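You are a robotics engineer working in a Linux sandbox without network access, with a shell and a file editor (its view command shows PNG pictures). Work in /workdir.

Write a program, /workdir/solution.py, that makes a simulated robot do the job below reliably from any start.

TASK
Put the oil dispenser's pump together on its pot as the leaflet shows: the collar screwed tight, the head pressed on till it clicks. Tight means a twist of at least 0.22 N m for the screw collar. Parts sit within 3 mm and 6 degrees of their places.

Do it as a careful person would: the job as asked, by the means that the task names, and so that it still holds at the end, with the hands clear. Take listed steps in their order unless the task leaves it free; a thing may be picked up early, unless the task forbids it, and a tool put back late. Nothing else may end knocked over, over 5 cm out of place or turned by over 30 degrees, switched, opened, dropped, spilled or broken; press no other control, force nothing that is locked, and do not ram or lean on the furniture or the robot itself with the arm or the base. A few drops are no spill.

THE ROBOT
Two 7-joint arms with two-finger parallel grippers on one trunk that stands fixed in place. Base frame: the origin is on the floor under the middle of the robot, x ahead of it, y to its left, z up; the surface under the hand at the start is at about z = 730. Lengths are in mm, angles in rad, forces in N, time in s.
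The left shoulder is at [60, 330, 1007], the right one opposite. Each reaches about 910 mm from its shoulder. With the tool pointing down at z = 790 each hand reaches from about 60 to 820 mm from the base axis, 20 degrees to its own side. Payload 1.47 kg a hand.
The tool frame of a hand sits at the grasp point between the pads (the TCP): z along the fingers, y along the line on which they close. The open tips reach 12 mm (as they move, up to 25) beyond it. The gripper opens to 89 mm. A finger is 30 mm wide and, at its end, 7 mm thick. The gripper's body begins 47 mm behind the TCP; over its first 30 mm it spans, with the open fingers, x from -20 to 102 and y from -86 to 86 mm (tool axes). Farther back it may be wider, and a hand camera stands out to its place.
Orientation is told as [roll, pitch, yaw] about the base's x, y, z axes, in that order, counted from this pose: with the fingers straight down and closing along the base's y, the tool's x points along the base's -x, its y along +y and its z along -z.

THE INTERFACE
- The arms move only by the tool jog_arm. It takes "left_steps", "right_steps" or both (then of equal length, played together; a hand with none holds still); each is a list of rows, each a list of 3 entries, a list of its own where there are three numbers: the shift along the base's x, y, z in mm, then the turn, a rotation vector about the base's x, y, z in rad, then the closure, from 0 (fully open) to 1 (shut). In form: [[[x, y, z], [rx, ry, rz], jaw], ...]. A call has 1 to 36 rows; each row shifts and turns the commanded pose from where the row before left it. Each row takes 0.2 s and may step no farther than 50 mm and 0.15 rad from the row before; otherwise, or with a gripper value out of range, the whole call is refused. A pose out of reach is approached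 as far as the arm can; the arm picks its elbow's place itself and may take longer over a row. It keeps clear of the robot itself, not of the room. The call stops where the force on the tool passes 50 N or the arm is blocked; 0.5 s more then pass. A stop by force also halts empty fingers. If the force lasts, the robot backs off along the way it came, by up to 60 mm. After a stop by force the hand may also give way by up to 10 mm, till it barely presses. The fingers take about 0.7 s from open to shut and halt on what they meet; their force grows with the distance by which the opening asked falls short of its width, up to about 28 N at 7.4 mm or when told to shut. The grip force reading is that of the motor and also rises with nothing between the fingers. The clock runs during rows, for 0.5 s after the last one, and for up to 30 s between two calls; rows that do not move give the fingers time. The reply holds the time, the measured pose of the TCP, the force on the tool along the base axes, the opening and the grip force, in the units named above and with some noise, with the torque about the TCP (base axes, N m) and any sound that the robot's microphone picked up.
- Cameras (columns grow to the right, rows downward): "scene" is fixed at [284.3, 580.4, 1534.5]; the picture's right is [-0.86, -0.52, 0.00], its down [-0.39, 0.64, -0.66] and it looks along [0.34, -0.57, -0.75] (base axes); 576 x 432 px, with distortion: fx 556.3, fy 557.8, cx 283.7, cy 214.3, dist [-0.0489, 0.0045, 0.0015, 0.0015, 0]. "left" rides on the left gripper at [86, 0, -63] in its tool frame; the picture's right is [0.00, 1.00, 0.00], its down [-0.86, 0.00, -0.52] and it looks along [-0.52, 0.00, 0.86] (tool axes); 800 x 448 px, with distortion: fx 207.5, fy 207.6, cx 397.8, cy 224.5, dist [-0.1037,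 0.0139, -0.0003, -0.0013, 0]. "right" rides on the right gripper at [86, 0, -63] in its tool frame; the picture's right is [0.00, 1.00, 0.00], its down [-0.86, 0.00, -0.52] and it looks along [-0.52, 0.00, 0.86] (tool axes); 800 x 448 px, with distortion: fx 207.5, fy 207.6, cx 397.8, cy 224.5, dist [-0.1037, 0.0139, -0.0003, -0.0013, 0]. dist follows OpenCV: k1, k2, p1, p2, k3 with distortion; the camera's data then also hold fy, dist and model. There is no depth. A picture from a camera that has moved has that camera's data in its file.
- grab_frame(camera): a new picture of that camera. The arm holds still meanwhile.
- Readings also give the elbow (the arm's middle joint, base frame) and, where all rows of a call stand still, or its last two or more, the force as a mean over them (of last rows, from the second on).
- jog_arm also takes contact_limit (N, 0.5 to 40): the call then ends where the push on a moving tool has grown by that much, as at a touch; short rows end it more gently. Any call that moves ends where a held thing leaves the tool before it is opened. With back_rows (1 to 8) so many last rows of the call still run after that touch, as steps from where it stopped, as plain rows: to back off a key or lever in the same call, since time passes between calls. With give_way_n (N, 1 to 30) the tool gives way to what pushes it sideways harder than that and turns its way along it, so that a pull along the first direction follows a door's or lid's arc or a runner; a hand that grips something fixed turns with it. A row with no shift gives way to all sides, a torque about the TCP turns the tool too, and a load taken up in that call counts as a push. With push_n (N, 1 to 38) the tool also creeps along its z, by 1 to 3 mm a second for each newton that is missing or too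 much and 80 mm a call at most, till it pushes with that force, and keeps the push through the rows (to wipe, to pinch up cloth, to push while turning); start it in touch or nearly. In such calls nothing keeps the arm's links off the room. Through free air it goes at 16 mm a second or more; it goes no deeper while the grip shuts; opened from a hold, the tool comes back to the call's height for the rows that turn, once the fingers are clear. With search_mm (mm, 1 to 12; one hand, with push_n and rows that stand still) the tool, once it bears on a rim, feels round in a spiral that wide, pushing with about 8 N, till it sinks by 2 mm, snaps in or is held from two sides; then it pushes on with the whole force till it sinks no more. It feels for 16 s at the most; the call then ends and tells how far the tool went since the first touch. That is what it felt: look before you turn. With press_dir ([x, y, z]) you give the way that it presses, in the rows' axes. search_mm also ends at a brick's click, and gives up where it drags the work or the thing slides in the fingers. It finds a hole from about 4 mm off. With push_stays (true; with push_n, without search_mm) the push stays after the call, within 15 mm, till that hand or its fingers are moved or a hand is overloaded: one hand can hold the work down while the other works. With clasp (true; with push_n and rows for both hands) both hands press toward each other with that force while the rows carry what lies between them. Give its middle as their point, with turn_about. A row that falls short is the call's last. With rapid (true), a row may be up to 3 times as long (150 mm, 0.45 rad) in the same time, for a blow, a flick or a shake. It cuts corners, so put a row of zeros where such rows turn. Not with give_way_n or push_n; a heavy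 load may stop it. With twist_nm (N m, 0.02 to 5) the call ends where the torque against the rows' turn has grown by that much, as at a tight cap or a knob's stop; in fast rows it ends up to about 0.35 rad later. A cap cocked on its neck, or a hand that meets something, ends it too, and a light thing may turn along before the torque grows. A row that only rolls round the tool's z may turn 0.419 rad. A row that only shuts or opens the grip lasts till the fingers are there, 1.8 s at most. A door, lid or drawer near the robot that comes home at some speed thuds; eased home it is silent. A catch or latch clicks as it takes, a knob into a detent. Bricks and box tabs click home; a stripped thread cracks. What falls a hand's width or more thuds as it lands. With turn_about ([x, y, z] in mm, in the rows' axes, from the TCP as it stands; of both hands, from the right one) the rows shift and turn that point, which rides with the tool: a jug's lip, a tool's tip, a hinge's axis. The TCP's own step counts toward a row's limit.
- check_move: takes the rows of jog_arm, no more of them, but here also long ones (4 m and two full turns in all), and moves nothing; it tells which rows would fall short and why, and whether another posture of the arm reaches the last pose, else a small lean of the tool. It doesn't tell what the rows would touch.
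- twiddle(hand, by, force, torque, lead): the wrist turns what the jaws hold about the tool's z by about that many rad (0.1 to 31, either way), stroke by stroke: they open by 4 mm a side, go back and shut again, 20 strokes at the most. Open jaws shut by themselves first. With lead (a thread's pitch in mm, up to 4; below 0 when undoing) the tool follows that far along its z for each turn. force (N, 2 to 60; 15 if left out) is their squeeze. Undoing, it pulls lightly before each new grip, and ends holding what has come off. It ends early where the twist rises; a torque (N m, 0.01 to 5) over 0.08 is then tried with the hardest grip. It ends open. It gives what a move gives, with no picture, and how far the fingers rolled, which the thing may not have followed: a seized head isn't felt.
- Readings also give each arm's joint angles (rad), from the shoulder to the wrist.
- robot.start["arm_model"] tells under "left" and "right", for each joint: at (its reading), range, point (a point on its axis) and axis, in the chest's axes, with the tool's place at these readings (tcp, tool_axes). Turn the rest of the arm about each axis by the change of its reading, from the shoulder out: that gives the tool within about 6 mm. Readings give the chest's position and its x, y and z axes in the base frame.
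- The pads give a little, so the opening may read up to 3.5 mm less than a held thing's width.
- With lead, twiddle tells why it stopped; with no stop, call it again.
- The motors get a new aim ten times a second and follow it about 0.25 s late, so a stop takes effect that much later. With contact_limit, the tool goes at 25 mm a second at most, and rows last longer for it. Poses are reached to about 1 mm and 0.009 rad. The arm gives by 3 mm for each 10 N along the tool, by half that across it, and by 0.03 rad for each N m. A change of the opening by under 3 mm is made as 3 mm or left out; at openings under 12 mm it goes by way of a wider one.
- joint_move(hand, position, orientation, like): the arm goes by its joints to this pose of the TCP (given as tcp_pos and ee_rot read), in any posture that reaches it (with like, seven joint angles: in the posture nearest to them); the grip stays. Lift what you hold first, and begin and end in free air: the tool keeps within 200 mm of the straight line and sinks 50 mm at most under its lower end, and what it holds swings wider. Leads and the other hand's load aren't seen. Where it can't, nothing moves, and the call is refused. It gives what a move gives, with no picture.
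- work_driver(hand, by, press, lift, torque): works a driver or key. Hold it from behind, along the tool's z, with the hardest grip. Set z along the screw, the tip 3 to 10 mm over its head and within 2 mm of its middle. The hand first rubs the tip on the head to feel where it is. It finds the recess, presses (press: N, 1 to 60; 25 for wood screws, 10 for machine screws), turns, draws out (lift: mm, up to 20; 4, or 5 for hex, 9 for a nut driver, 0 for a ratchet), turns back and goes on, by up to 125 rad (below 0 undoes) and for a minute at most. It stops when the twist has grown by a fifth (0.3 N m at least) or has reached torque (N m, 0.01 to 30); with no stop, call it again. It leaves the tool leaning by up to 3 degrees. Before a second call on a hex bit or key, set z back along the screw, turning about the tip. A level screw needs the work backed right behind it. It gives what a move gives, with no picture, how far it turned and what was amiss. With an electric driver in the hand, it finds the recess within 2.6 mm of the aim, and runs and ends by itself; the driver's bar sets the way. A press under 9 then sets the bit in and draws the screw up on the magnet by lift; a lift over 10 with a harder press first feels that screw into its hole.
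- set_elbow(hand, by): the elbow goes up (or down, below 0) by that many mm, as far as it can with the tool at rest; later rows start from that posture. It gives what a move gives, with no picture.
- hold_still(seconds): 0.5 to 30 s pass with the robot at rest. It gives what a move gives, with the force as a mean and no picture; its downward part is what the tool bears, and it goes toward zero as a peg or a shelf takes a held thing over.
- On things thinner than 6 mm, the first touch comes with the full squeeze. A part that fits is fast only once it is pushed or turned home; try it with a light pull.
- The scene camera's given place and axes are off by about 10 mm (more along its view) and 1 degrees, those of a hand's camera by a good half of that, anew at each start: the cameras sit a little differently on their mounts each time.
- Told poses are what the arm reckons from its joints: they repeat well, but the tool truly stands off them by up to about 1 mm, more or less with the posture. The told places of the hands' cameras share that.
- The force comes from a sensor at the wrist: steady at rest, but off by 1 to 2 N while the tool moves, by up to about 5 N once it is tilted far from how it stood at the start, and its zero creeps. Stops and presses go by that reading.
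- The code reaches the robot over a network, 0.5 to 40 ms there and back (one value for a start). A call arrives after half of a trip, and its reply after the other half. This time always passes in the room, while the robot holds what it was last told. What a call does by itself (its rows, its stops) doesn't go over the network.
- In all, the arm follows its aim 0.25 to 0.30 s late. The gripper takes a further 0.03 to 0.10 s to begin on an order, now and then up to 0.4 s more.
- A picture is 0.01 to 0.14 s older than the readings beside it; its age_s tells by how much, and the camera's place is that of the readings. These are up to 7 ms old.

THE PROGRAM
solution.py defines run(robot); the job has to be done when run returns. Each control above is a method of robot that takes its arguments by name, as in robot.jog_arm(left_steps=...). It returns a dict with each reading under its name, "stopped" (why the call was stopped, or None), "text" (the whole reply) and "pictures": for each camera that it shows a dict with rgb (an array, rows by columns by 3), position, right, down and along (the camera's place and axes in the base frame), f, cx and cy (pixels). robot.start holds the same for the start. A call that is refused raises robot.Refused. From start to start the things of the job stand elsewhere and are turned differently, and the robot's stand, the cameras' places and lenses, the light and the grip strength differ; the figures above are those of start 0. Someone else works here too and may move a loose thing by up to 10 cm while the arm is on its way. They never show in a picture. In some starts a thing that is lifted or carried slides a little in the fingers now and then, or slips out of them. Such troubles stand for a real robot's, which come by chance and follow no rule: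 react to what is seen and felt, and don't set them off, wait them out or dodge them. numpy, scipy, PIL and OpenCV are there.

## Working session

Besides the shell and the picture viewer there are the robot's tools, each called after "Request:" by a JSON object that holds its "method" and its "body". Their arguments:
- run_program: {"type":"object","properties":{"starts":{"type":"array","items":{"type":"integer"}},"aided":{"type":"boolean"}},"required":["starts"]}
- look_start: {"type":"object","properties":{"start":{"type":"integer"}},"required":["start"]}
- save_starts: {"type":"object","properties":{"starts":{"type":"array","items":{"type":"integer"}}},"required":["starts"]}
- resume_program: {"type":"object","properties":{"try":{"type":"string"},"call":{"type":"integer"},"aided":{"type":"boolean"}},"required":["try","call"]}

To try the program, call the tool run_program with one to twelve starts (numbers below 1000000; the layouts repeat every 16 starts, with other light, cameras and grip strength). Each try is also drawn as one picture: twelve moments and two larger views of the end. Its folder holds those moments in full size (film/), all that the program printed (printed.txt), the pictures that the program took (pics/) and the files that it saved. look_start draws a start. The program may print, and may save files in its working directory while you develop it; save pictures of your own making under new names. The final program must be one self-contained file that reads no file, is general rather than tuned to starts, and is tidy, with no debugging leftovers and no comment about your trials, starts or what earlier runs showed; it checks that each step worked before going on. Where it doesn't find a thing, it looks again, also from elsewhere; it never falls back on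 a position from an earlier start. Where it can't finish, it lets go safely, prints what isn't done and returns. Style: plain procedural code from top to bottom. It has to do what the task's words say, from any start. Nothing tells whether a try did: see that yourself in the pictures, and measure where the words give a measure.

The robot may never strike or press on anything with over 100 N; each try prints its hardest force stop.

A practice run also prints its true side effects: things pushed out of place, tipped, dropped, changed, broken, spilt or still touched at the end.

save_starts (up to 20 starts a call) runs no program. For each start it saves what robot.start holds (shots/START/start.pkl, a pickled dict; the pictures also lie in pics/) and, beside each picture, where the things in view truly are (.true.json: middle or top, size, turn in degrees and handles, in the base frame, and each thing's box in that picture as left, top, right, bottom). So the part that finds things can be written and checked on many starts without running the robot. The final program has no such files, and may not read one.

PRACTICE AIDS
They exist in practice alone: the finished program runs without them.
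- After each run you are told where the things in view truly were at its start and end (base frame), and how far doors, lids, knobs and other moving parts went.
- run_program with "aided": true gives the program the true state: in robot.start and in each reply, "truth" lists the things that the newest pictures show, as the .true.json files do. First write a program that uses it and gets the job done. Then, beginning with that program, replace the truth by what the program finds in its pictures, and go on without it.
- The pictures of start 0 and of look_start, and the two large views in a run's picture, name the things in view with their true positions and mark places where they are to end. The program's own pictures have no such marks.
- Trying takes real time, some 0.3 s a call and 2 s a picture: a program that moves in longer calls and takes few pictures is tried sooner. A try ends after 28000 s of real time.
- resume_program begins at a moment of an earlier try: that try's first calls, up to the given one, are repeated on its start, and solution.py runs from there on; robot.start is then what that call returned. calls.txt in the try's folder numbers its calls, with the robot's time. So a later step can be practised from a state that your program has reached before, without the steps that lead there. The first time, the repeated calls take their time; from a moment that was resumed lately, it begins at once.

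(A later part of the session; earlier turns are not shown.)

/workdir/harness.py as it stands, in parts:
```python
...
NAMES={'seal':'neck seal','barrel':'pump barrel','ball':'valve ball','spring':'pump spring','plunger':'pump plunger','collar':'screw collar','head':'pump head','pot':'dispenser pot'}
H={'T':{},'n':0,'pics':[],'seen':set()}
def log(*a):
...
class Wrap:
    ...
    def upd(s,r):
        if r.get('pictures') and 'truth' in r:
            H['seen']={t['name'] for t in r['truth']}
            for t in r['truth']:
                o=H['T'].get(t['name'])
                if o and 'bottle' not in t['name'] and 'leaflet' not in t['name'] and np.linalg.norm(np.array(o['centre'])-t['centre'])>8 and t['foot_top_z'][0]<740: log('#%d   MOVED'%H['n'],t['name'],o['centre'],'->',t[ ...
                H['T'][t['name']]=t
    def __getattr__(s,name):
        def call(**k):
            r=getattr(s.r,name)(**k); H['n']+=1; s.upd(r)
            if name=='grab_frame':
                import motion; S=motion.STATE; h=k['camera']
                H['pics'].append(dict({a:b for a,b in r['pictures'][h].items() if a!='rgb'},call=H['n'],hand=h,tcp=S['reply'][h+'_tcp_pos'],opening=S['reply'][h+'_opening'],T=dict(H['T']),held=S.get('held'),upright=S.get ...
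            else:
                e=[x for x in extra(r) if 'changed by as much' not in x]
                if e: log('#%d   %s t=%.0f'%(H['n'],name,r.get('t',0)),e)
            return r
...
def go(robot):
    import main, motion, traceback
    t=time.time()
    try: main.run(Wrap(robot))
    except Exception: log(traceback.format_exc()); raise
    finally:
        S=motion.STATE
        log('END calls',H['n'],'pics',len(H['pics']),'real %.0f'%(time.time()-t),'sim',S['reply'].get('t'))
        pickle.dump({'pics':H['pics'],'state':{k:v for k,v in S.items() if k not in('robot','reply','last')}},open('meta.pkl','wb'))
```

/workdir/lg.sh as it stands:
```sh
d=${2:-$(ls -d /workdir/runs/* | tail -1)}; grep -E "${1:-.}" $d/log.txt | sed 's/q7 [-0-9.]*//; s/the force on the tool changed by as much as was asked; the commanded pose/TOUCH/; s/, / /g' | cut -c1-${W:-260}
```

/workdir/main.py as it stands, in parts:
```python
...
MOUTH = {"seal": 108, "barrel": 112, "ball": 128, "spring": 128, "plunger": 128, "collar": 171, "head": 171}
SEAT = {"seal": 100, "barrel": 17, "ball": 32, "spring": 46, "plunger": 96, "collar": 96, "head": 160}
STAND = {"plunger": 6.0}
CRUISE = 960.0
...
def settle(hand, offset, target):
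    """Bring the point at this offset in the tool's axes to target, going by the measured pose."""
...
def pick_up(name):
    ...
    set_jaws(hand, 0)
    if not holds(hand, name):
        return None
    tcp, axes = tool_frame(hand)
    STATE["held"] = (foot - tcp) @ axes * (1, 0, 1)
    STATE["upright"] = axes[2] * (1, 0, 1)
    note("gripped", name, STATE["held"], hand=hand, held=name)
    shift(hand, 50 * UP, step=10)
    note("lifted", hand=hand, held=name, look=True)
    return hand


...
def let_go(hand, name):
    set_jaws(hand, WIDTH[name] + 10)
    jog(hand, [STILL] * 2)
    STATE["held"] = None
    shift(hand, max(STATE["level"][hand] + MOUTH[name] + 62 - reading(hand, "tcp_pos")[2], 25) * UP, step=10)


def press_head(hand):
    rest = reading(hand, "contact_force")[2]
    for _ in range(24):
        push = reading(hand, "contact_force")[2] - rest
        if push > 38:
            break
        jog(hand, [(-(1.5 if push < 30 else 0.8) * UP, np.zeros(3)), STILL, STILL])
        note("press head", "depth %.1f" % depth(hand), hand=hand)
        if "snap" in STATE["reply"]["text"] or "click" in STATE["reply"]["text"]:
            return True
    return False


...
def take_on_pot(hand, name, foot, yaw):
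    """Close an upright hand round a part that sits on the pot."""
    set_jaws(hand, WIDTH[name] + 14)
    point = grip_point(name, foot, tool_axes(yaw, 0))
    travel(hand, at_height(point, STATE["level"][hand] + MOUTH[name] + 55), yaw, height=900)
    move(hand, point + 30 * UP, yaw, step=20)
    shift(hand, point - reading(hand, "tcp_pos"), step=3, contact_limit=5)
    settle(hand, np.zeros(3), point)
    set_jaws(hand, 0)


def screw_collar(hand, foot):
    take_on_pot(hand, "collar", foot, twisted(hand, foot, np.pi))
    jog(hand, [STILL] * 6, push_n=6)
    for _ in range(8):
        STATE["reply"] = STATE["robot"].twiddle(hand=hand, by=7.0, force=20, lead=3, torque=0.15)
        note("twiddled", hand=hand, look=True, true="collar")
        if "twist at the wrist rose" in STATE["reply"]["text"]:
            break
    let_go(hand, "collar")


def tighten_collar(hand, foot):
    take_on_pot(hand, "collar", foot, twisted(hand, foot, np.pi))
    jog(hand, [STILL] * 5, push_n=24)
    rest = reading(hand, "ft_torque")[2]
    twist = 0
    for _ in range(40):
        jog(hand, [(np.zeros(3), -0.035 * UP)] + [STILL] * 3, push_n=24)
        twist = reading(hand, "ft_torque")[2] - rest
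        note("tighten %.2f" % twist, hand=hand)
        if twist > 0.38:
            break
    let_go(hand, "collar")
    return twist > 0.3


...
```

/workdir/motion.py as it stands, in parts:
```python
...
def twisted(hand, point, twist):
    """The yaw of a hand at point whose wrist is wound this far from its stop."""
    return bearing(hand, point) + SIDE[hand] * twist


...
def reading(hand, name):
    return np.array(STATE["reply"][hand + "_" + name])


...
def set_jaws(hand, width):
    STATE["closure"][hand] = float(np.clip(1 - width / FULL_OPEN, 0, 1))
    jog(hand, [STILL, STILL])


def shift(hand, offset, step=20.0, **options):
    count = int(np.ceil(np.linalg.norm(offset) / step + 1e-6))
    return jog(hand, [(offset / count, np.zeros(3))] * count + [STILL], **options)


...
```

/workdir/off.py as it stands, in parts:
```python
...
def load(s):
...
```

```bash
cd /workdir && W=190 ./lg.sh | grep -v "find\|mapped\|measure\|carried" | sed -n '/plan ball/,$p' | head -120
```

```text
#158 plan ball (5.00 right -5.40 0.26 15.15 595.94)
#179 gripped ball [ 9.36  0.   30.04] | r F[0.  0.2 0.1] T[-0.04  0.   -0.02] op14.0 | TRUE [709.  -4. 730.] yaw 124 tilt 0 inhand err [ 0.16 -0.25 -1.22]
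#180 lifted | r F[0.  0.3 0.1] T[-0.04 -0.01 -0.01] op14.0 | TRUE [710.  -6. 780.] yaw 124 tilt 2 inhand err [ 0.67 -1.97 -1.56]
#188 mouth [558.7   92.78 728.97] support 0.85 | TRUE [560.  92. 730.] yaw -96 tilt 0
#188 barrel [ 0.23 -0.34 16.9 ] support 0.52
#189 over | r F[ 0.3 -0.1 -0.3] T[ 0.03  0.02 -0.02] op14.0 | TRUE [559.  91. 873.] yaw 83 tilt 2 inhand err [-0.31 -1.18 -0.36]
#195 peck [0. 0. 0.] depth 126.2 [ -0.45   0.18 109.01] | r F[ 0.4 -0.2 -0.2] T[ 0.04  0.04 -0.01] op14.0
#195 put ball True depth 126.2 | r F[ 0.4 -0.2 -0.2] T[ 0.04  0.04 -0.01] op14.0 | TRUE [559.  92. 855.] yaw 83 tilt 2 inhand err [-0.42 -0.71 -0.02]
#197   jog_arm t=282 ['heard: thud']
#201 peer ball | TRUE [560.  92. 753.] yaw 110 tilt 71
#201 plan spring (14.92 left -0.34 0.00 58.32 506.14)
#221 gripped spring [ 0.09  0.   65.26] | l F[-0.4 -0.6  1.9] T[-0.01  0.12 -0.02] op17.9 | TRUE [392.  13. 730.] yaw 52 tilt 0 inhand err [ 0.06 -0.35 -0.45]
#222 lifted | l F[-0.1 -0.2 -0.8] T[ 0.04 -0.01 -0.01] op17.9 | TRUE [392.  14. 780.] yaw 52 tilt 1 inhand err [ 0.55  0.24 -0.86]
#229 mouth [559.2   92.24 729.81] support 0.90 | TRUE [560.  92. 730.] yaw -96 tilt 0
#229 barrel [ 0.31 -0.38 17.28] support 0.45
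#230 over | l F[-0.1  0.  -0.4] T[ 0.01 -0.01 -0.01] op17.9 | TRUE [560.  92. 873.] yaw 76 tilt 0 inhand err [-0.6   0.49  0.14]
#234 peck [0. 0. 0.] depth 119.7 [  0.44  -0.19 102.25] | l F[-0.1 -0.2 -0.4] T[ 0.04  0.   -0.01] op17.9
#235 put spring True depth 91.8 | l F[ 0.2 -0.2 -0.5] T[ 0.03  0.03 -0.01] op17.9 | TRUE [560.  92. 822.] yaw 76 tilt 0 inhand err [-0.29  0.31 -0.56]
#241 peer spring | TRUE [560.  92. 776.] yaw 83 tilt 0
#241 plan plunger (14.92 left 0.31 0.00 31.13 511.61)
#257 gripped plunger [ 0.03 -0.   77.37] | l F[ 0.1  0.  -0.4] T[0.02 0.04 0.  ] op12.1 | TRUE [589. 270. 736.] yaw -104 tilt 0 inhand err [-0.77 -0.42 -0.37]
#258 lifted | l F[ 0.2 -0.1 -0.5] T[0.03 0.05 0.  ] op12.1 | TRUE [589. 270. 786.] yaw -105 tilt 0 inhand err [-1.01  0.03 -0.37]
#265 mouth [559.23  92.17 729.61] support 0.89 | TRUE [560.  92. 730.] yaw -96 tilt 0
#265 barrel [ 0.37 -0.34 17.01] support 0.46
#266 over | l F[ 0.2  0.1 -0.5] T[-0.01  0.05  0.  ] op12.1 | TRUE [561.  91. 874.] yaw -118 tilt 0 inhand err [-0.38 -0.17 -0.57]
#272 peck [0. 0. 0.] depth 119.4 [ -0.09   0.41 102.51] | l F[ 0.1 -0.2 -0.5] T[0.04 0.04 0.  ] op12.1
#274 put plunger True depth 96.2 | l F[ 0.4 -0.1 -0.2] T[ 0.02  0.06 -0.01] op12.1 | TRUE [560.  92. 826.] yaw -117 tilt 0 inhand err [-0.15  0.13 -0.07]
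#282   MOVED dispenser pot [560.0 92.0 784.0] -> [560.0 82.0 794.0] tilt 9
#282 inspect plunger [ 0.62  0.64 94.46] [0.01 0.01 1.  ] support 0.21 | TRUE [562.  61. 835.] yaw -120 tilt 25
#282 plan collar (13.17 left 1.07 0.00 17.54 582.75)
#285   jog_arm t=410 ['left hand out of reach approached as far as the arm can: row 9 (row 9: joint 1 at its end (1 is at the shoulder); short by 11.0 mm and 0.087 rad)']
#286   MOVED dispenser pot [560.0 82.0 794.0] -> [559.0 94.0 784.0] tilt 0
#287   jog_arm t=414 ['left hand out of reach approached as far as the arm can: row 6 (row 6: joint 1 at its end (1 is at the shoulder); short by 10.0 mm and 0.017 rad)']
#291   jog_arm t=419 ['left hand out of reach approached as far as the arm can: row 1 (row 1: joint 1 at its end (1 is at the shoulder); short by 18.0 mm and 0.0 rad)']
#318 plan collar (13.20 left 1.20 0.00 17.80 583.23)
#338 gripped collar [-0.08  0.   30.18] | l F[ 0.1 -0.2 -0.2] T[0.02 0.02 0.  ] op50.7 | TRUE [598. -47. 730.] yaw -77 tilt 0 inhand err [ 0.08 -0.69 -0.38]
#339 lifted | l F[ 0.   0.  -0.8] T[0.   0.01 0.  ] op50.7 | TRUE [597. -46. 780.] yaw -77 tilt 0 inhand err [-0.39  0.03  0.12]
#346 mouth [558.07  93.81 729.61] support 0.89 | TRUE [559.  94. 730.] yaw -95 tilt 0
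#346 nib [-0.93 -2.64 96.02] support 0.43
#347 over | l F[ 0.2  0.  -0.7] T[0.01 0.04 0.  ] op50.7 | TRUE [557.  91. 917.] yaw -141 tilt 0 inhand err [-0.07  0.06 -0.18]
#358 peck [0. 0. 0.] depth 118.7 [ 0.49  0.32 22.8 ] | l F[ 0.2  0.1 -0.2] T[-0.02  0.05  0.  ] op50.7
#360 peck [0. 0. 0.] depth 105.0 [ -0.1    0.08 105.11] | l F[ 2.6 -0.5 -0.9] T[0.06 0.14 0.  ] op50.7
#361 put collar True depth 105.0 | l F[-1.5  0.9  5.1] T[0.13 0.16 0.01] op50.7 | TRUE [559.  94. 835.] yaw -141 tilt 0 inhand err [-1.03  0.03 -0.29]
#370 inspect collar [  0.43  -0.19 104.77] [ 0. -0.  1.] support 0.73 | TRUE [559.  94. 835.] yaw -141 tilt 0
#381   twiddle t=575 ['fingers rolled: 6.999' 'strokes: 4']
#381 twiddled | l F[ 0.2 -0.1 -0.6] T[0.02 0.04 0.  ] op64.7 | TRUE [559.  94. 832.] yaw 177 tilt 0
#383   twiddle t=605 ['fingers rolled: 6.999' 'strokes: 4']
#383 twiddled | l F[ 0.   0.  -0.4] T[0.01 0.01 0.  ] op64.7 | TRUE [559.  94. 828.] yaw 136 tilt 0
#385   twiddle t=633 ['fingers rolled: 4.171' 'strokes: 4' 'stopped: the twist at the wrist rose to the torque asked for']
#385 twiddled | l F[-0.1  0.1 -0.4] T[-0.01 -0.01  0.  ] op64.7 | TRUE [559.  94. 826.] yaw -146 tilt 0
#393 inspect collar [ 0.53 -0.15 95.71] [-0.   -0.01  1.  ] support 0.78 | TRUE [559.  94. 826.] yaw -146 tilt 0
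#404 tighten 0.10 | l F[-10.    5.7  24.8] T[0.22 0.22 0.25] op51.1
#405 tighten 0.16 | l F[-7.8  5.3 23.9] T[0.27 0.21 0.31] op51.1
#406 tighten 0.26 | l F[-8.2  5.3 23.8] T[0.27 0.21 0.41] op51.1
#407 tighten 0.45 | l F[-8.5  5.2 23.9] T[0.03 0.14 0.6 ] op51.1
#415 inspect collar [ 0.41 -0.16 95.95] [-0. -0.  1.] support 0.77 | TRUE [559.  94. 826.] yaw -153 tilt 0
#415 plan head (14.23 left 2.09 0.00 24.08 508.34)
#433 gripped head [ 0.55  0.   30.34] | l F[-0.4  0.1 -0.1] T[-0.01 -0.05 -0.01] op29.6 | TRUE [444.21 -99.47 730.  ] yaw 19 tilt 0 inhand err [ 0.63  1.01 -0.24]
#434 lifted | l F[-0.3  0.1 -0.7] T[ 0.   -0.04 -0.01] op29.6 | TRUE [444.66 -98.32 780.  ] yaw 18 tilt 0 inhand err [-0.21  0.06 -0.04]
#441 mouth [558.15  93.77 729.47] support 0.90 | TRUE [559.  94. 730.] yaw -96 tilt 0
#441 nib [ 0.16  0.42 95.75] support 0.75
#442 over | l F[-0.4  0.  -0.6] T[ 0.   -0.06 -0.01] op29.6 | TRUE [559.8   93.71 917.  ] yaw -97 tilt 0 inhand err [-0.61 -0.5   0.16]
#448 peck [0. 0. 0.] depth 167.7 [ 0.38 -0.75 72.14] | l F[-0.6  0.1  0.4] T[ 0.04 -0.03  0.  ] op29.6
#449 press head depth 167.7 | l F[-0.5 -0.3  2.2] T[ 0.05 -0.01 -0.01] op29.6
#450 press head depth 167.6 | l F[-0.8  0.   3.7] T[ 0.02 -0.01 -0.01] op29.6
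#451 press head depth 166.9 | l F[-1.5  0.3  5.5] T[ 0.03  0.02 -0.01] op29.6
#452 press head depth 166.0 | l F[-1.7  0.   6.5] T[ 0.01  0.03 -0.01] op29.6
#453 press head depth 165.8 | l F[-2.   0.2  7.7] T[ 0.01  0.06 -0.01] op29.6
#454 press head depth 165.2 | l F[-3.2  0.8 10.5] T[ 0.02  0.08 -0.01] op29.6
#455 press head depth 164.7 | l F[-4.   1.  12.2] T[0.07 0.09 0.  ] op29.6
#456 press head depth 164.7 | l F[-3.1  1.5 12.5] T[ 0.04  0.09 -0.01] op29.6
#457 press head depth 164.2 | l F[-3.4  0.9 14.6] T[ 0.07  0.08 -0.01] op29.6
#458 press head depth 163.8 | l F[-4.5  2.1 16.5] T[0.09 0.1  0.  ] op29.6
#459   jog_arm t=739 ['heard: snap']
#459 press head depth 160.8 | l F[-2.9  0.8 13.5] T[0.05 0.02 0.  ] op29.6
#459 put head True depth 160.8 | l F[-2.9  0.8 13.5] T[0.05 0.02 0.  ] op29.6 | TRUE [560.8   92.71 890.  ] yaw -97 tilt 1 inhand err [-1.12 -0.16  0.47]
#468 inspect head [ -1.29   0.7  160.67] [-0.01 -0.01  1.  ] support 0.46 | TRUE [557.8   93.71 888.  ] yaw -97 tilt 2
#468 spout 3.04 3.04 | TRUE [557.8   93.71 888.  ] yaw -97 tilt 2
END calls 469 pics 125 real 1383 sim 751.9
```

```bash
cd /workdir && sed -n '272,293p' runs/020_start32/calls.txt | cut -c1-220; python - <<'EOF'
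import pickle
s=pickle.load(open('/workdir/shots/0/start.pkl','rb'))
for h in ('left','right'):
    m=s['arm_model'][h]
    print(h,type(m))
    print(m)
EOF
cat kin.py; ls -l --time-style=full-iso runs/020_start32/pics | awk '{print $7,$9}' | grep png | sed -n '1,12p;40,50p'
```

```text
272 392.2 s jog_arm
273 395.0 s jog_arm
274 397.4 s jog_arm
275 397.4 s grab_frame
276 398.6 s jog_arm
277 399.5 s jog_arm
278 400.9 s jog_arm
279 402.2 s jog_arm
280 402.2 s grab_frame
281 404.0 s jog_arm
282 404.0 s grab_frame
283 405.9 s jog_arm
284 407.3 s jog_arm
285 409.6 s jog_arm
286 409.6 s grab_frame
287 414.5 s jog_arm
288 415.4 s jog_arm
289 416.8 s jog_arm
290 417.9 s jog_arm
291 418.7 s jog_arm
292 423.1 s jog_arm
293 423.1 s grab_frame
left <class 'dict'>
{'at': [0.66811, -0.31695, -0.2693, 2.22652, -0.08866, 1.22225, -2.6981], 'range': [[-3.05433, 3.05433], [-2.02458, 2.05949], [-3.05433, 3.05433], [-0.05236, 3.15905], [-3.05433, 3.05433], [-1.65806, 3.10669], [-3.05433, 3.05433]], 'point': [[60.0, 330.0, 0.0], [60.0, 330.0, 0.0], [-11.7, 386.6, 278.4], [34.7, 367.7, 294.2], [352.5, 225.0, 249.8], [352.5, 225.0, 249.8], [421.2, 192.5, 152.9]], 'axis': [[0.0, 0.0, -1.0], [0.6195, 0.785, 0.0], [0.2446, -0.193, -0.9502], [0.3987, 0.9133, -0.0829], [-0.8497, 0.4019, 0.3413], [0.4277, 0.9039, 0.0003], [-0.0004, -0.0001, 1.0]], 'slides': [False, False, False, False, False, False, False], 'tcp': [421.3, 192.5, 3.1], 'tool_axes': [[-1.0, -0.0016, -0.0004], [-0.0016, 1.0, 0.0001], [0.0004, 0.0001, -1.0]]}
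right <class 'dict'>
{'at': [0.82013, -0.15167, -0.31381, 2.04361, -0.04939, 1.24337, -2.6159], 'range': [[-3.05433, 3.05433], [-2.02458, 2.05949], [-3.05433, 3.05433], [-0.05236, 3.15905], [-3.05433, 3.05433], [-1.65806, 3.10669], [-3.05433, 3.05433]], 'point': [[60.0, -330.0, 0.0], [60.0, -330.0, 0.0], [29.8, -362.4, 289.6], [75.3, -337.3, 297.2], [379.3, -165.4, 260.1], [379.3, -165.4, 260.1], [445.0, -127.3, 163.0]], 'axis': [[0.0, 0.0, 1.0], [-0.7313, 0.6821, 0.0], [-0.103, -0.1105, 0.9885], [-0.4874, 0.8719, 0.0466], [0.8189, 0.475, -0.3223], [-0.5018, 0.865, 0.0], [-0.0006, -0.0004, -1.0]], 'slides': [False, False, False, False, False, False, False], 'tcp': [444.9, -127.4, 13.2], 'tool_axes': [[-1.0, 0.0, 0.0006], [0.0, 1.0, -0.0004], [-0.0006, -0.0004, -1.0]]}
import numpy as np,pickle
from scipy.spatial.transform import Rotation as Rot
R0=np.diag([-1.,1,-1])
d=pickle.load(open('/workdir/shots/0/start.pkl','rb'))
def fk(m,q):
    R=np.eye(3);t=np.zeros(3);P=[];A=[]
    for i in range(7):
        p=R@np.array(m['point'][i])+t;a=R@np.array(m['axis'][i]);P.append(p);A.append(a)
        Q=Rot.from_rotvec(a*(q[i]-m['at'][i])).as_matrix()
        R=Q@R;t=Q@(t-p)+p
    return R@np.array(m['tcp'])+t,R@np.array(m['tool_axes']).T,np.array(P),np.array(A)
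if __name__=='__main__':
    for h in('left','right'):
        m=d['arm_model'][h]
        p,R,P,A=fk(m,np.zeros(7));print(p.round(1),R.round(2));print(P.round(1));print(A.round(2))
00:00:00.000000000 000_left.png
00:00:00.000000000 000_right.png
00:00:00.000000000 000_scene.png
00:00:00.000000000 005_left.png
00:00:00.000000000 007_left.png
00:00:00.000000000 009_left.png
00:00:00.000000000 012_left.png
00:00:00.000000000 014_left.png
00:00:00.000000000 016_left.png
00:00:00.000000000 023_right.png
00:00:00.000000000 025_right.png
00:00:00.000000000 027_right.png
00:00:00.000000000 114_left.png
00:00:00.000000000 120_left.png
00:00:00.000000000 122_left.png
00:00:00.000000000 130_left.png
00:00:00.000000000 132_left.png
00:00:00.000000000 137_left.png
00:00:00.000000000 139_left.png
00:00:00.000000000 141_left.png
00:00:00.000000000 146_left.png
00:00:00.000000000 154_left.png
00:00:00.000000000 157_left.png
```

```bash
cd /workdir && python - <<'EOF'
s=open('main.py').read()
s=s.replace('''    STATE["held"] = None
    shift(hand, max(STATE["level"][hand] + MOUTH[name] + 62 - reading(hand, "tcp_pos")[2], 25) * UP, step=10)
''','''    STATE["held"] = None
    shift(hand, max(TABLE + TOP[name] + 45 - reading(hand, "tcp_pos")[2], 25) * UP, step=10)
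''')
s=s.replace('''STAND = {''','''TOP = {"seal": 120, "barrel": 128, "ball": 128, "spring": 128, "plunger": 171, "collar": 171, "head": 190}
STAND = {''')
s=s.replace('STATE["level"][hand] + MOUTH[name] + 62','TABLE + TOP[name] + 45').replace('STATE["level"][hand] + MOUTH[name] + 55','TABLE + TOP[name] + 45')
s=s.replace('''    take_on_pot(hand, "collar", foot, twisted(hand, foot, np.pi))
    jog(hand, [STILL] * 5, push_n=24)
    rest = reading(hand, "ft_torque")[2]
''','''    rest = take_on_pot(hand, "collar", foot, twisted(hand, foot, np.pi))
    jog(hand, [STILL] * 5, push_n=24)
''').replace('''    settle(hand, np.zeros(3), point)
    set_jaws(hand, 0)
''','''    settle(hand, np.zeros(3), point)
    rest = reading(hand, "ft_torque")[2]
    set_jaws(hand, 0)
    return rest
''').replace("-0.035 * UP","-0.025 * UP").replace("twist > 0.38","twist > 0.36").replace("for _ in range(24):","for _ in range(40):")
s=s.replace("(1.5 if push < 30 else 0.8)","(3 if push < 25 else 1.5)")
s=s.replace('''hand=hand, held=name, look=True)
    if not done''','''hand=hand, held=name, look=not done)
    if not done''')
open('main.py','w').write(s)
s=open('harness.py').read()
s=s.replace("r=getattr(s.r,name)(**k); H['n']+=1; s.upd(r)","""t0=time.time(); r=getattr(s.r,name)(**k); H['n']+=1; s.upd(r); H['time'][name]=H['time'].get(name,0)+time.time()-t0
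            if 'left_tcp_pos' in r:
                h=k.get('hand') or ('left' if 'left_steps' in k else 'right')
                with open('joints.txt','a') as f: print(H['n'],h[0],np.array(r[h+'_tcp_pos']).round(),np.array(r[h+'_ee_rot']),np.array(r[h+'_joint angles']),np.array(r[h+'_elbow']).round(),file=f)""")
s=s.replace("'seen':set()}","'seen':set(),'time':{}}").replace("'sim',S['reply'].get('t'))","'sim',S['reply'].get('t'),{k:int(v) for k,v in H['time'].items()},'cpu %.0f'%time.process_time())")
open('harness.py','w').write(s)
EOF
```

```text
(no output)
```

Request:
{"method": "run_program", "body": {"starts": [33,34,35,36,37,38], "aided": true}}

```text
start 33: the program ran to its end; ended at 872 s after 540 calls; force stops 0; side effects: none; picture: runs/021_start33/film.png
truly, at the start (base frame, mm): dispenser pot middle [553.0, -107.0, 784.0], turned -95.0 degrees; neck seal middle [390.0, -214.0, 736.0], turned 35.0 degrees; pump barrel middle [570.0, 129.0, 785.0], turned 85.0 degrees; valve ball middle [587.0, -291.0, 737.0], turned -144.0 degrees; pump spring middle [692.0, -168.0, 755.0], turned 111.0 degrees; pump plunger middle [574.0, 35.0, 773.0], turned -78.0 degrees; screw collar middle [409.0, -128.0, 748.0], turned -152.0 degrees; pump head middle [565.0, -379.0, 743.0], turned 34.0 degrees; ball rest middle [496.0, -230.0, 734.0], turned 90.0 degrees; drying block middle [574.0, 35.0, 743.0], turned -78.0 degrees; strainer cover middle [606.0, -480.0, 777.0], turned 90.0 degrees
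truly, at the end (base frame, mm): dispenser pot middle [614.0, -124.0, 784.0], turned -102.0 degrees; neck seal middle [614.0, -124.0, 836.0], turned 86.0 degrees; pump barrel middle [615.0, -124.0, 802.0], turned 48.0 degrees; pump plunger middle [614.0, -124.0, 863.0], turned -119.0 degrees; screw collar middle [614.0, -124.0, 844.0], turned 175.0 degrees; pump head middle [637.0, -138.0, 903.0], turned 60.0 degrees; small coconut oil bottle middle [406.0, 487.0, 788.0], turned -110.0 degrees; small coconut oil bottle middle [486.0, 487.0, 788.0], turned -90.0 degrees; small coconut oil bottle middle [566.0, 487.0, 788.0], turned -70.0 degrees; new mesh middle [536.0, -530.0, 761.0], turned 90.0 degrees; green price rail middle [506.0, 558.0, 756.0], turned 0.0 degrees; ball rest middle [496.0, -230.0, 734.0], turned 90.0 degrees; strainer cover middle [606.0, -480.0, 777.0], turned 90.0 degrees; sign board middle [506.0, 600.0, 769.0], turned 0.0 degrees; thumb nut middle [486.0, -590.0, 738.0], turned 90.0 degrees; board holder middle [506.0, 600.0, 742.0], turned -90.0 degrees
The pump is together.

start 34: the program ran to its end; ended at 796 s after 520 calls; force stops 0; side effects: none; picture: runs/021_start34/film.png
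truly, at the start (base frame, mm): dispenser pot middle [569.0, 65.0, 784.0], turned -91.0 degrees; neck seal middle [679.0, -239.0, 736.0], turned 60.0 degrees; pump barrel middle [448.0, 77.0, 785.0], turned 142.0 degrees; pump spring middle [422.0, 187.0, 755.0], turned 133.0 degrees; pump plunger middle [600.0, 222.0, 773.0], turned -99.0 degrees; screw collar middle [380.0, -72.0, 748.0], turned 102.0 degrees; pump head middle [511.0, -236.0, 743.0], turned -30.0 degrees; ball rest middle [496.0, -80.0, 734.0], turned 90.0 degrees; drying block middle [600.0, 222.0, 743.0], turned -99.0 degrees; strainer cover middle [606.0, -330.0, 777.0], turned 90.0 degrees; new mesh middle [536.0, -380.0, 761.0], turned 90.0 degrees
truly, at the end (base frame, mm): dispenser pot middle [569.0, 65.0, 784.0], turned -93.0 degrees; pump plunger middle [569.0, 65.0, 863.0], turned -114.0 degrees; screw collar middle [569.0, 65.0, 844.0], turned 124.0 degrees; pump head middle [542.0, 66.0, 903.0], turned -91.0 degrees; thumb nut middle [486.0, -440.0, 738.0], turned 90.0 degrees; new mesh middle [536.0, -380.0, 761.0], turned 90.0 degrees; small coconut oil bottle middle [406.0, 637.0, 788.0], turned -110.0 degrees; strainer cover middle [606.0, -330.0, 777.0], turned 90.0 degrees; small coconut oil bottle middle [486.0, 637.0, 788.0], turned -90.0 degrees; drying block middle [600.0, 222.0, 743.0], turned -99.0 degrees; small coconut oil bottle middle [566.0, 637.0, 788.0], turned -70.0 degrees
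The pump is together.

start 35: the program ran to its end; ended at 485 s after 330 calls; force stops 0; side effects: none; picture: runs/021_start35/film.png
truly, at the start (base frame, mm): dispenser pot middle [636.0, 44.0, 784.0], turned 2.0 degrees; neck seal middle [439.0, -202.0, 736.0], turned -21.0 degrees; pump barrel middle [598.0, 277.0, 785.0], turned 70.0 degrees; valve ball middle [613.0, -72.0, 737.0], turned -104.0 degrees; pump spring middle [687.0, 245.0, 755.0], turned -157.0 degrees; pump plunger middle [649.0, 179.0, 773.0], turned -91.0 degrees; screw collar middle [485.0, 102.0, 748.0], turned -151.0 degrees; pump head middle [380.0, 10.0, 743.0], turned -128.0 degrees; ball rest middle [546.0, -80.0, 734.0], turned 90.0 degrees; drying block middle [649.0, 179.0, 743.0], turned -91.0 degrees; strainer cover middle [656.0, -330.0, 777.0], turned 90.0 degrees; small coconut oil bottle middle [456.0, 637.0, 788.0], turned -110.0 degrees; new mesh middle [586.0, -380.0, 761.0], turned 90.0 degrees; small coconut oil bottle middle [536.0, 637.0, 788.0], turned -90.0 degrees; small coconut oil bottle middle [616.0, 637.0, 788.0], turned -70.0 degrees; clogged mesh middle [736.0, -330.0, 761.0], turned 90.0 degrees
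truly, at the end (base frame, mm): dispenser pot middle [636.0, 44.0, 784.0], turned 2.0 degrees; neck seal middle [620.0, 9.0, 829.0], turned -7.0 degrees; pump barrel middle [636.0, 44.0, 798.0], turned 54.0 degrees; valve ball middle [613.0, -72.0, 737.0], turned -104.0 degrees; pump spring middle [687.0, 245.0, 755.0], turned -157.0 degrees; pump plunger middle [649.0, 179.0, 773.0], turned -91.0 degrees; screw collar middle [485.0, 102.0, 748.0], turned -151.0 degrees; pump head middle [380.0, 10.0, 743.0], turned -128.0 degrees; thumb nut middle [536.0, -440.0, 738.0], turned 90.0 degrees; new mesh middle [586.0, -380.0, 761.0], turned 90.0 degrees; small coconut oil bottle middle [456.0, 637.0, 788.0], turned -110.0 degrees; strainer cover middle [656.0, -330.0, 777.0], turned 90.0 degrees; small coconut oil bottle middle [536.0, 637.0, 788.0], turned -90.0 degrees
Not done: the ball could not be picked up.

start 36: the program ran to its end; ended at 709 s after 420 calls; force stops 0; side effects: none; picture: runs/021_start36/film.png
truly, at the start (base frame, mm): dispenser pot middle [438.0, -51.0, 784.0], turned 105.0 degrees; neck seal middle [740.0, -147.0, 736.0], turned -71.0 degrees; pump barrel middle [641.0, 153.0, 785.0], turned 55.0 degrees; valve ball middle [625.0, -239.0, 737.0], turned 94.0 degrees; pump spring middle [644.0, -171.0, 755.0], turned -68.0 degrees; pump plunger middle [640.0, 60.0, 773.0], turned -96.0 degrees; screw collar middle [581.0, -41.0, 748.0], turned -83.0 degrees; pump head middle [656.0, -362.0, 743.0], turned 86.0 degrees; drying block middle [640.0, 60.0, 743.0], turned -96.0 degrees; thumb nut middle [536.0, -540.0, 738.0], turned 90.0 degrees; new mesh middle [586.0, -480.0, 761.0], turned 90.0 degrees
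truly, at the end (base frame, mm): dispenser pot middle [438.0, -51.0, 784.0], turned 100.0 degrees; neck seal middle [438.0, -50.0, 836.0], turned -60.0 degrees; pump barrel middle [438.0, -50.0, 802.0], turned 28.0 degrees; pump plunger middle [438.0, -51.0, 863.0], turned -125.0 degrees; screw collar middle [438.0, -51.0, 844.0], turned 54.0 degrees; pump head middle [464.0, -44.0, 904.0], turned 104.0 degrees; small coconut oil bottle middle [536.0, 537.0, 788.0], turned -90.0 degrees; new mesh middle [586.0, -480.0, 761.0], turned 90.0 degrees; thumb nut middle [536.0, -540.0, 738.0], turned 90.0 degrees; strainer cover middle [656.0, -430.0, 777.0], turned 90.0 degrees; small coconut oil bottle middle [616.0, 537.0, 788.0], turned -70.0 degrees; ball rest middle [546.0, -180.0, 734.0], turned 90.0 degrees
The pump is together.

start 37: the program ran to its end; ended at 268 s after 201 calls; force stops 0; side effects: dp seal is still touched; picture: runs/021_start37/film.png
truly, at the start (base frame, mm): dispenser pot middle [641.0, -18.0, 784.0], turned -85.0 degrees; neck seal middle [525.0, 10.0, 736.0], turned -164.0 degrees; pump barrel middle [707.0, 228.0, 785.0], turned -156.0 degrees; valve ball middle [635.0, 206.0, 737.0], turned 149.0 degrees; pump spring middle [609.0, -129.0, 755.0], turned 12.0 degrees; pump plunger middle [613.0, 116.0, 773.0], turned -91.0 degrees; screw collar middle [410.0, -222.0, 748.0], turned -166.0 degrees; pump head middle [523.0, -247.0, 743.0], turned 16.0 degrees; strainer cover middle [656.0, -380.0, 777.0], turned 90.0 degrees; new mesh middle [586.0, -430.0, 761.0], turned 90.0 degrees; ball rest middle [546.0, -130.0, 734.0], turned 90.0 degrees; thumb nut middle [536.0, -490.0, 738.0], turned 90.0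 degrees; clogged mesh middle [736.0, -380.0, 761.0], turned 90.0 degrees; mesh retainer middle [706.0, -470.0, 737.0], turned 90.0 degrees; drying block middle [613.0, 116.0, 743.0], turned -91.0 degrees
truly, at the end (base frame, mm): dispenser pot middle [641.0, -18.0, 784.0], turned -85.0 degrees; neck seal middle [329.0, -379.0, 1025.0], turned 175.0 degrees; pump barrel middle [707.0, 228.0, 785.0], turned -156.0 degrees; valve ball middle [635.0, 206.0, 737.0], turned 149.0 degrees; pump spring middle [609.0, -129.0, 755.0], turned 12.0 degrees; pump plunger middle [613.0, 116.0, 773.0], turned -91.0 degrees; screw collar middle [410.0, -222.0, 748.0], turned -166.0 degrees; pump head middle [523.0, -247.0, 743.0], turned 16.0 degrees; new mesh middle [586.0, -430.0, 761.0], turned 90.0 degrees; strainer cover middle [656.0, -380.0, 777.0], turned 90.0 degrees
Not done: the seal does not go in.

start 38: the program ran to its end; ended at 276 s after 210 calls; force stops 0; side effects: dp seal is still touched; picture: runs/021_start38/film.png
truly, at the start (base frame, mm): dispenser pot middle [523.0, 42.0, 784.0], turned -81.0 degrees; neck seal middle [399.0, -35.0, 736.0], turned -99.0 degrees; pump barrel middle [734.0, 171.0, 785.0], turned 136.0 degrees; valve ball middle [621.0, -233.0, 737.0], turned -128.0 degrees; pump spring middle [656.0, 82.0, 755.0], turned 24.0 degrees; pump plunger middle [565.0, 227.0, 773.0], turned -116.0 degrees; screw collar middle [639.0, -127.0, 748.0], turned -90.0 degrees; pump head middle [702.0, -131.0, 743.0], turned -7.0 degrees; ball rest middle [546.0, -80.0, 734.0], turned 90.0 degrees; strainer cover middle [656.0, -330.0, 777.0], turned 90.0 degrees; new mesh middle [586.0, -380.0, 761.0], turned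 90.0 degrees; thumb nut middle [536.0, -440.0, 738.0], turned 90.0 degrees; drying block middle [565.0, 227.0, 743.0], turned -116.0 degrees; clogged mesh middle [736.0, -330.0, 761.0], turned 90.0 degrees
truly, at the end (base frame, mm): dispenser pot middle [523.0, 42.0, 784.0], turned -81.0 degrees; neck seal middle [330.0, -380.0, 1025.0], turned -150.0 degrees; pump barrel middle [734.0, 171.0, 785.0], turned 136.0 degrees; valve ball middle [621.0, -233.0, 737.0], turned -128.0 degrees; pump spring middle [656.0, 82.0, 755.0], turned 24.0 degrees; pump plunger middle [565.0, 227.0, 773.0], turned -116.0 degrees; screw collar middle [639.0, -127.0, 748.0], turned -90.0 degrees; pump head middle [702.0, -131.0, 743.0], turned -7.0 degrees; thumb nut middle [536.0, -440.0, 738.0], turned 90.0 degrees; new mesh middle [586.0, -380.0, 761.0], turned 90.0 degrees; drying block middle [565.0, 227.0, 743.0], turned -116.0 degrees; strainer cover middle [656.0, -330.0, 777.0], turned 90.0 degrees
Not done: the seal does not go in.
```

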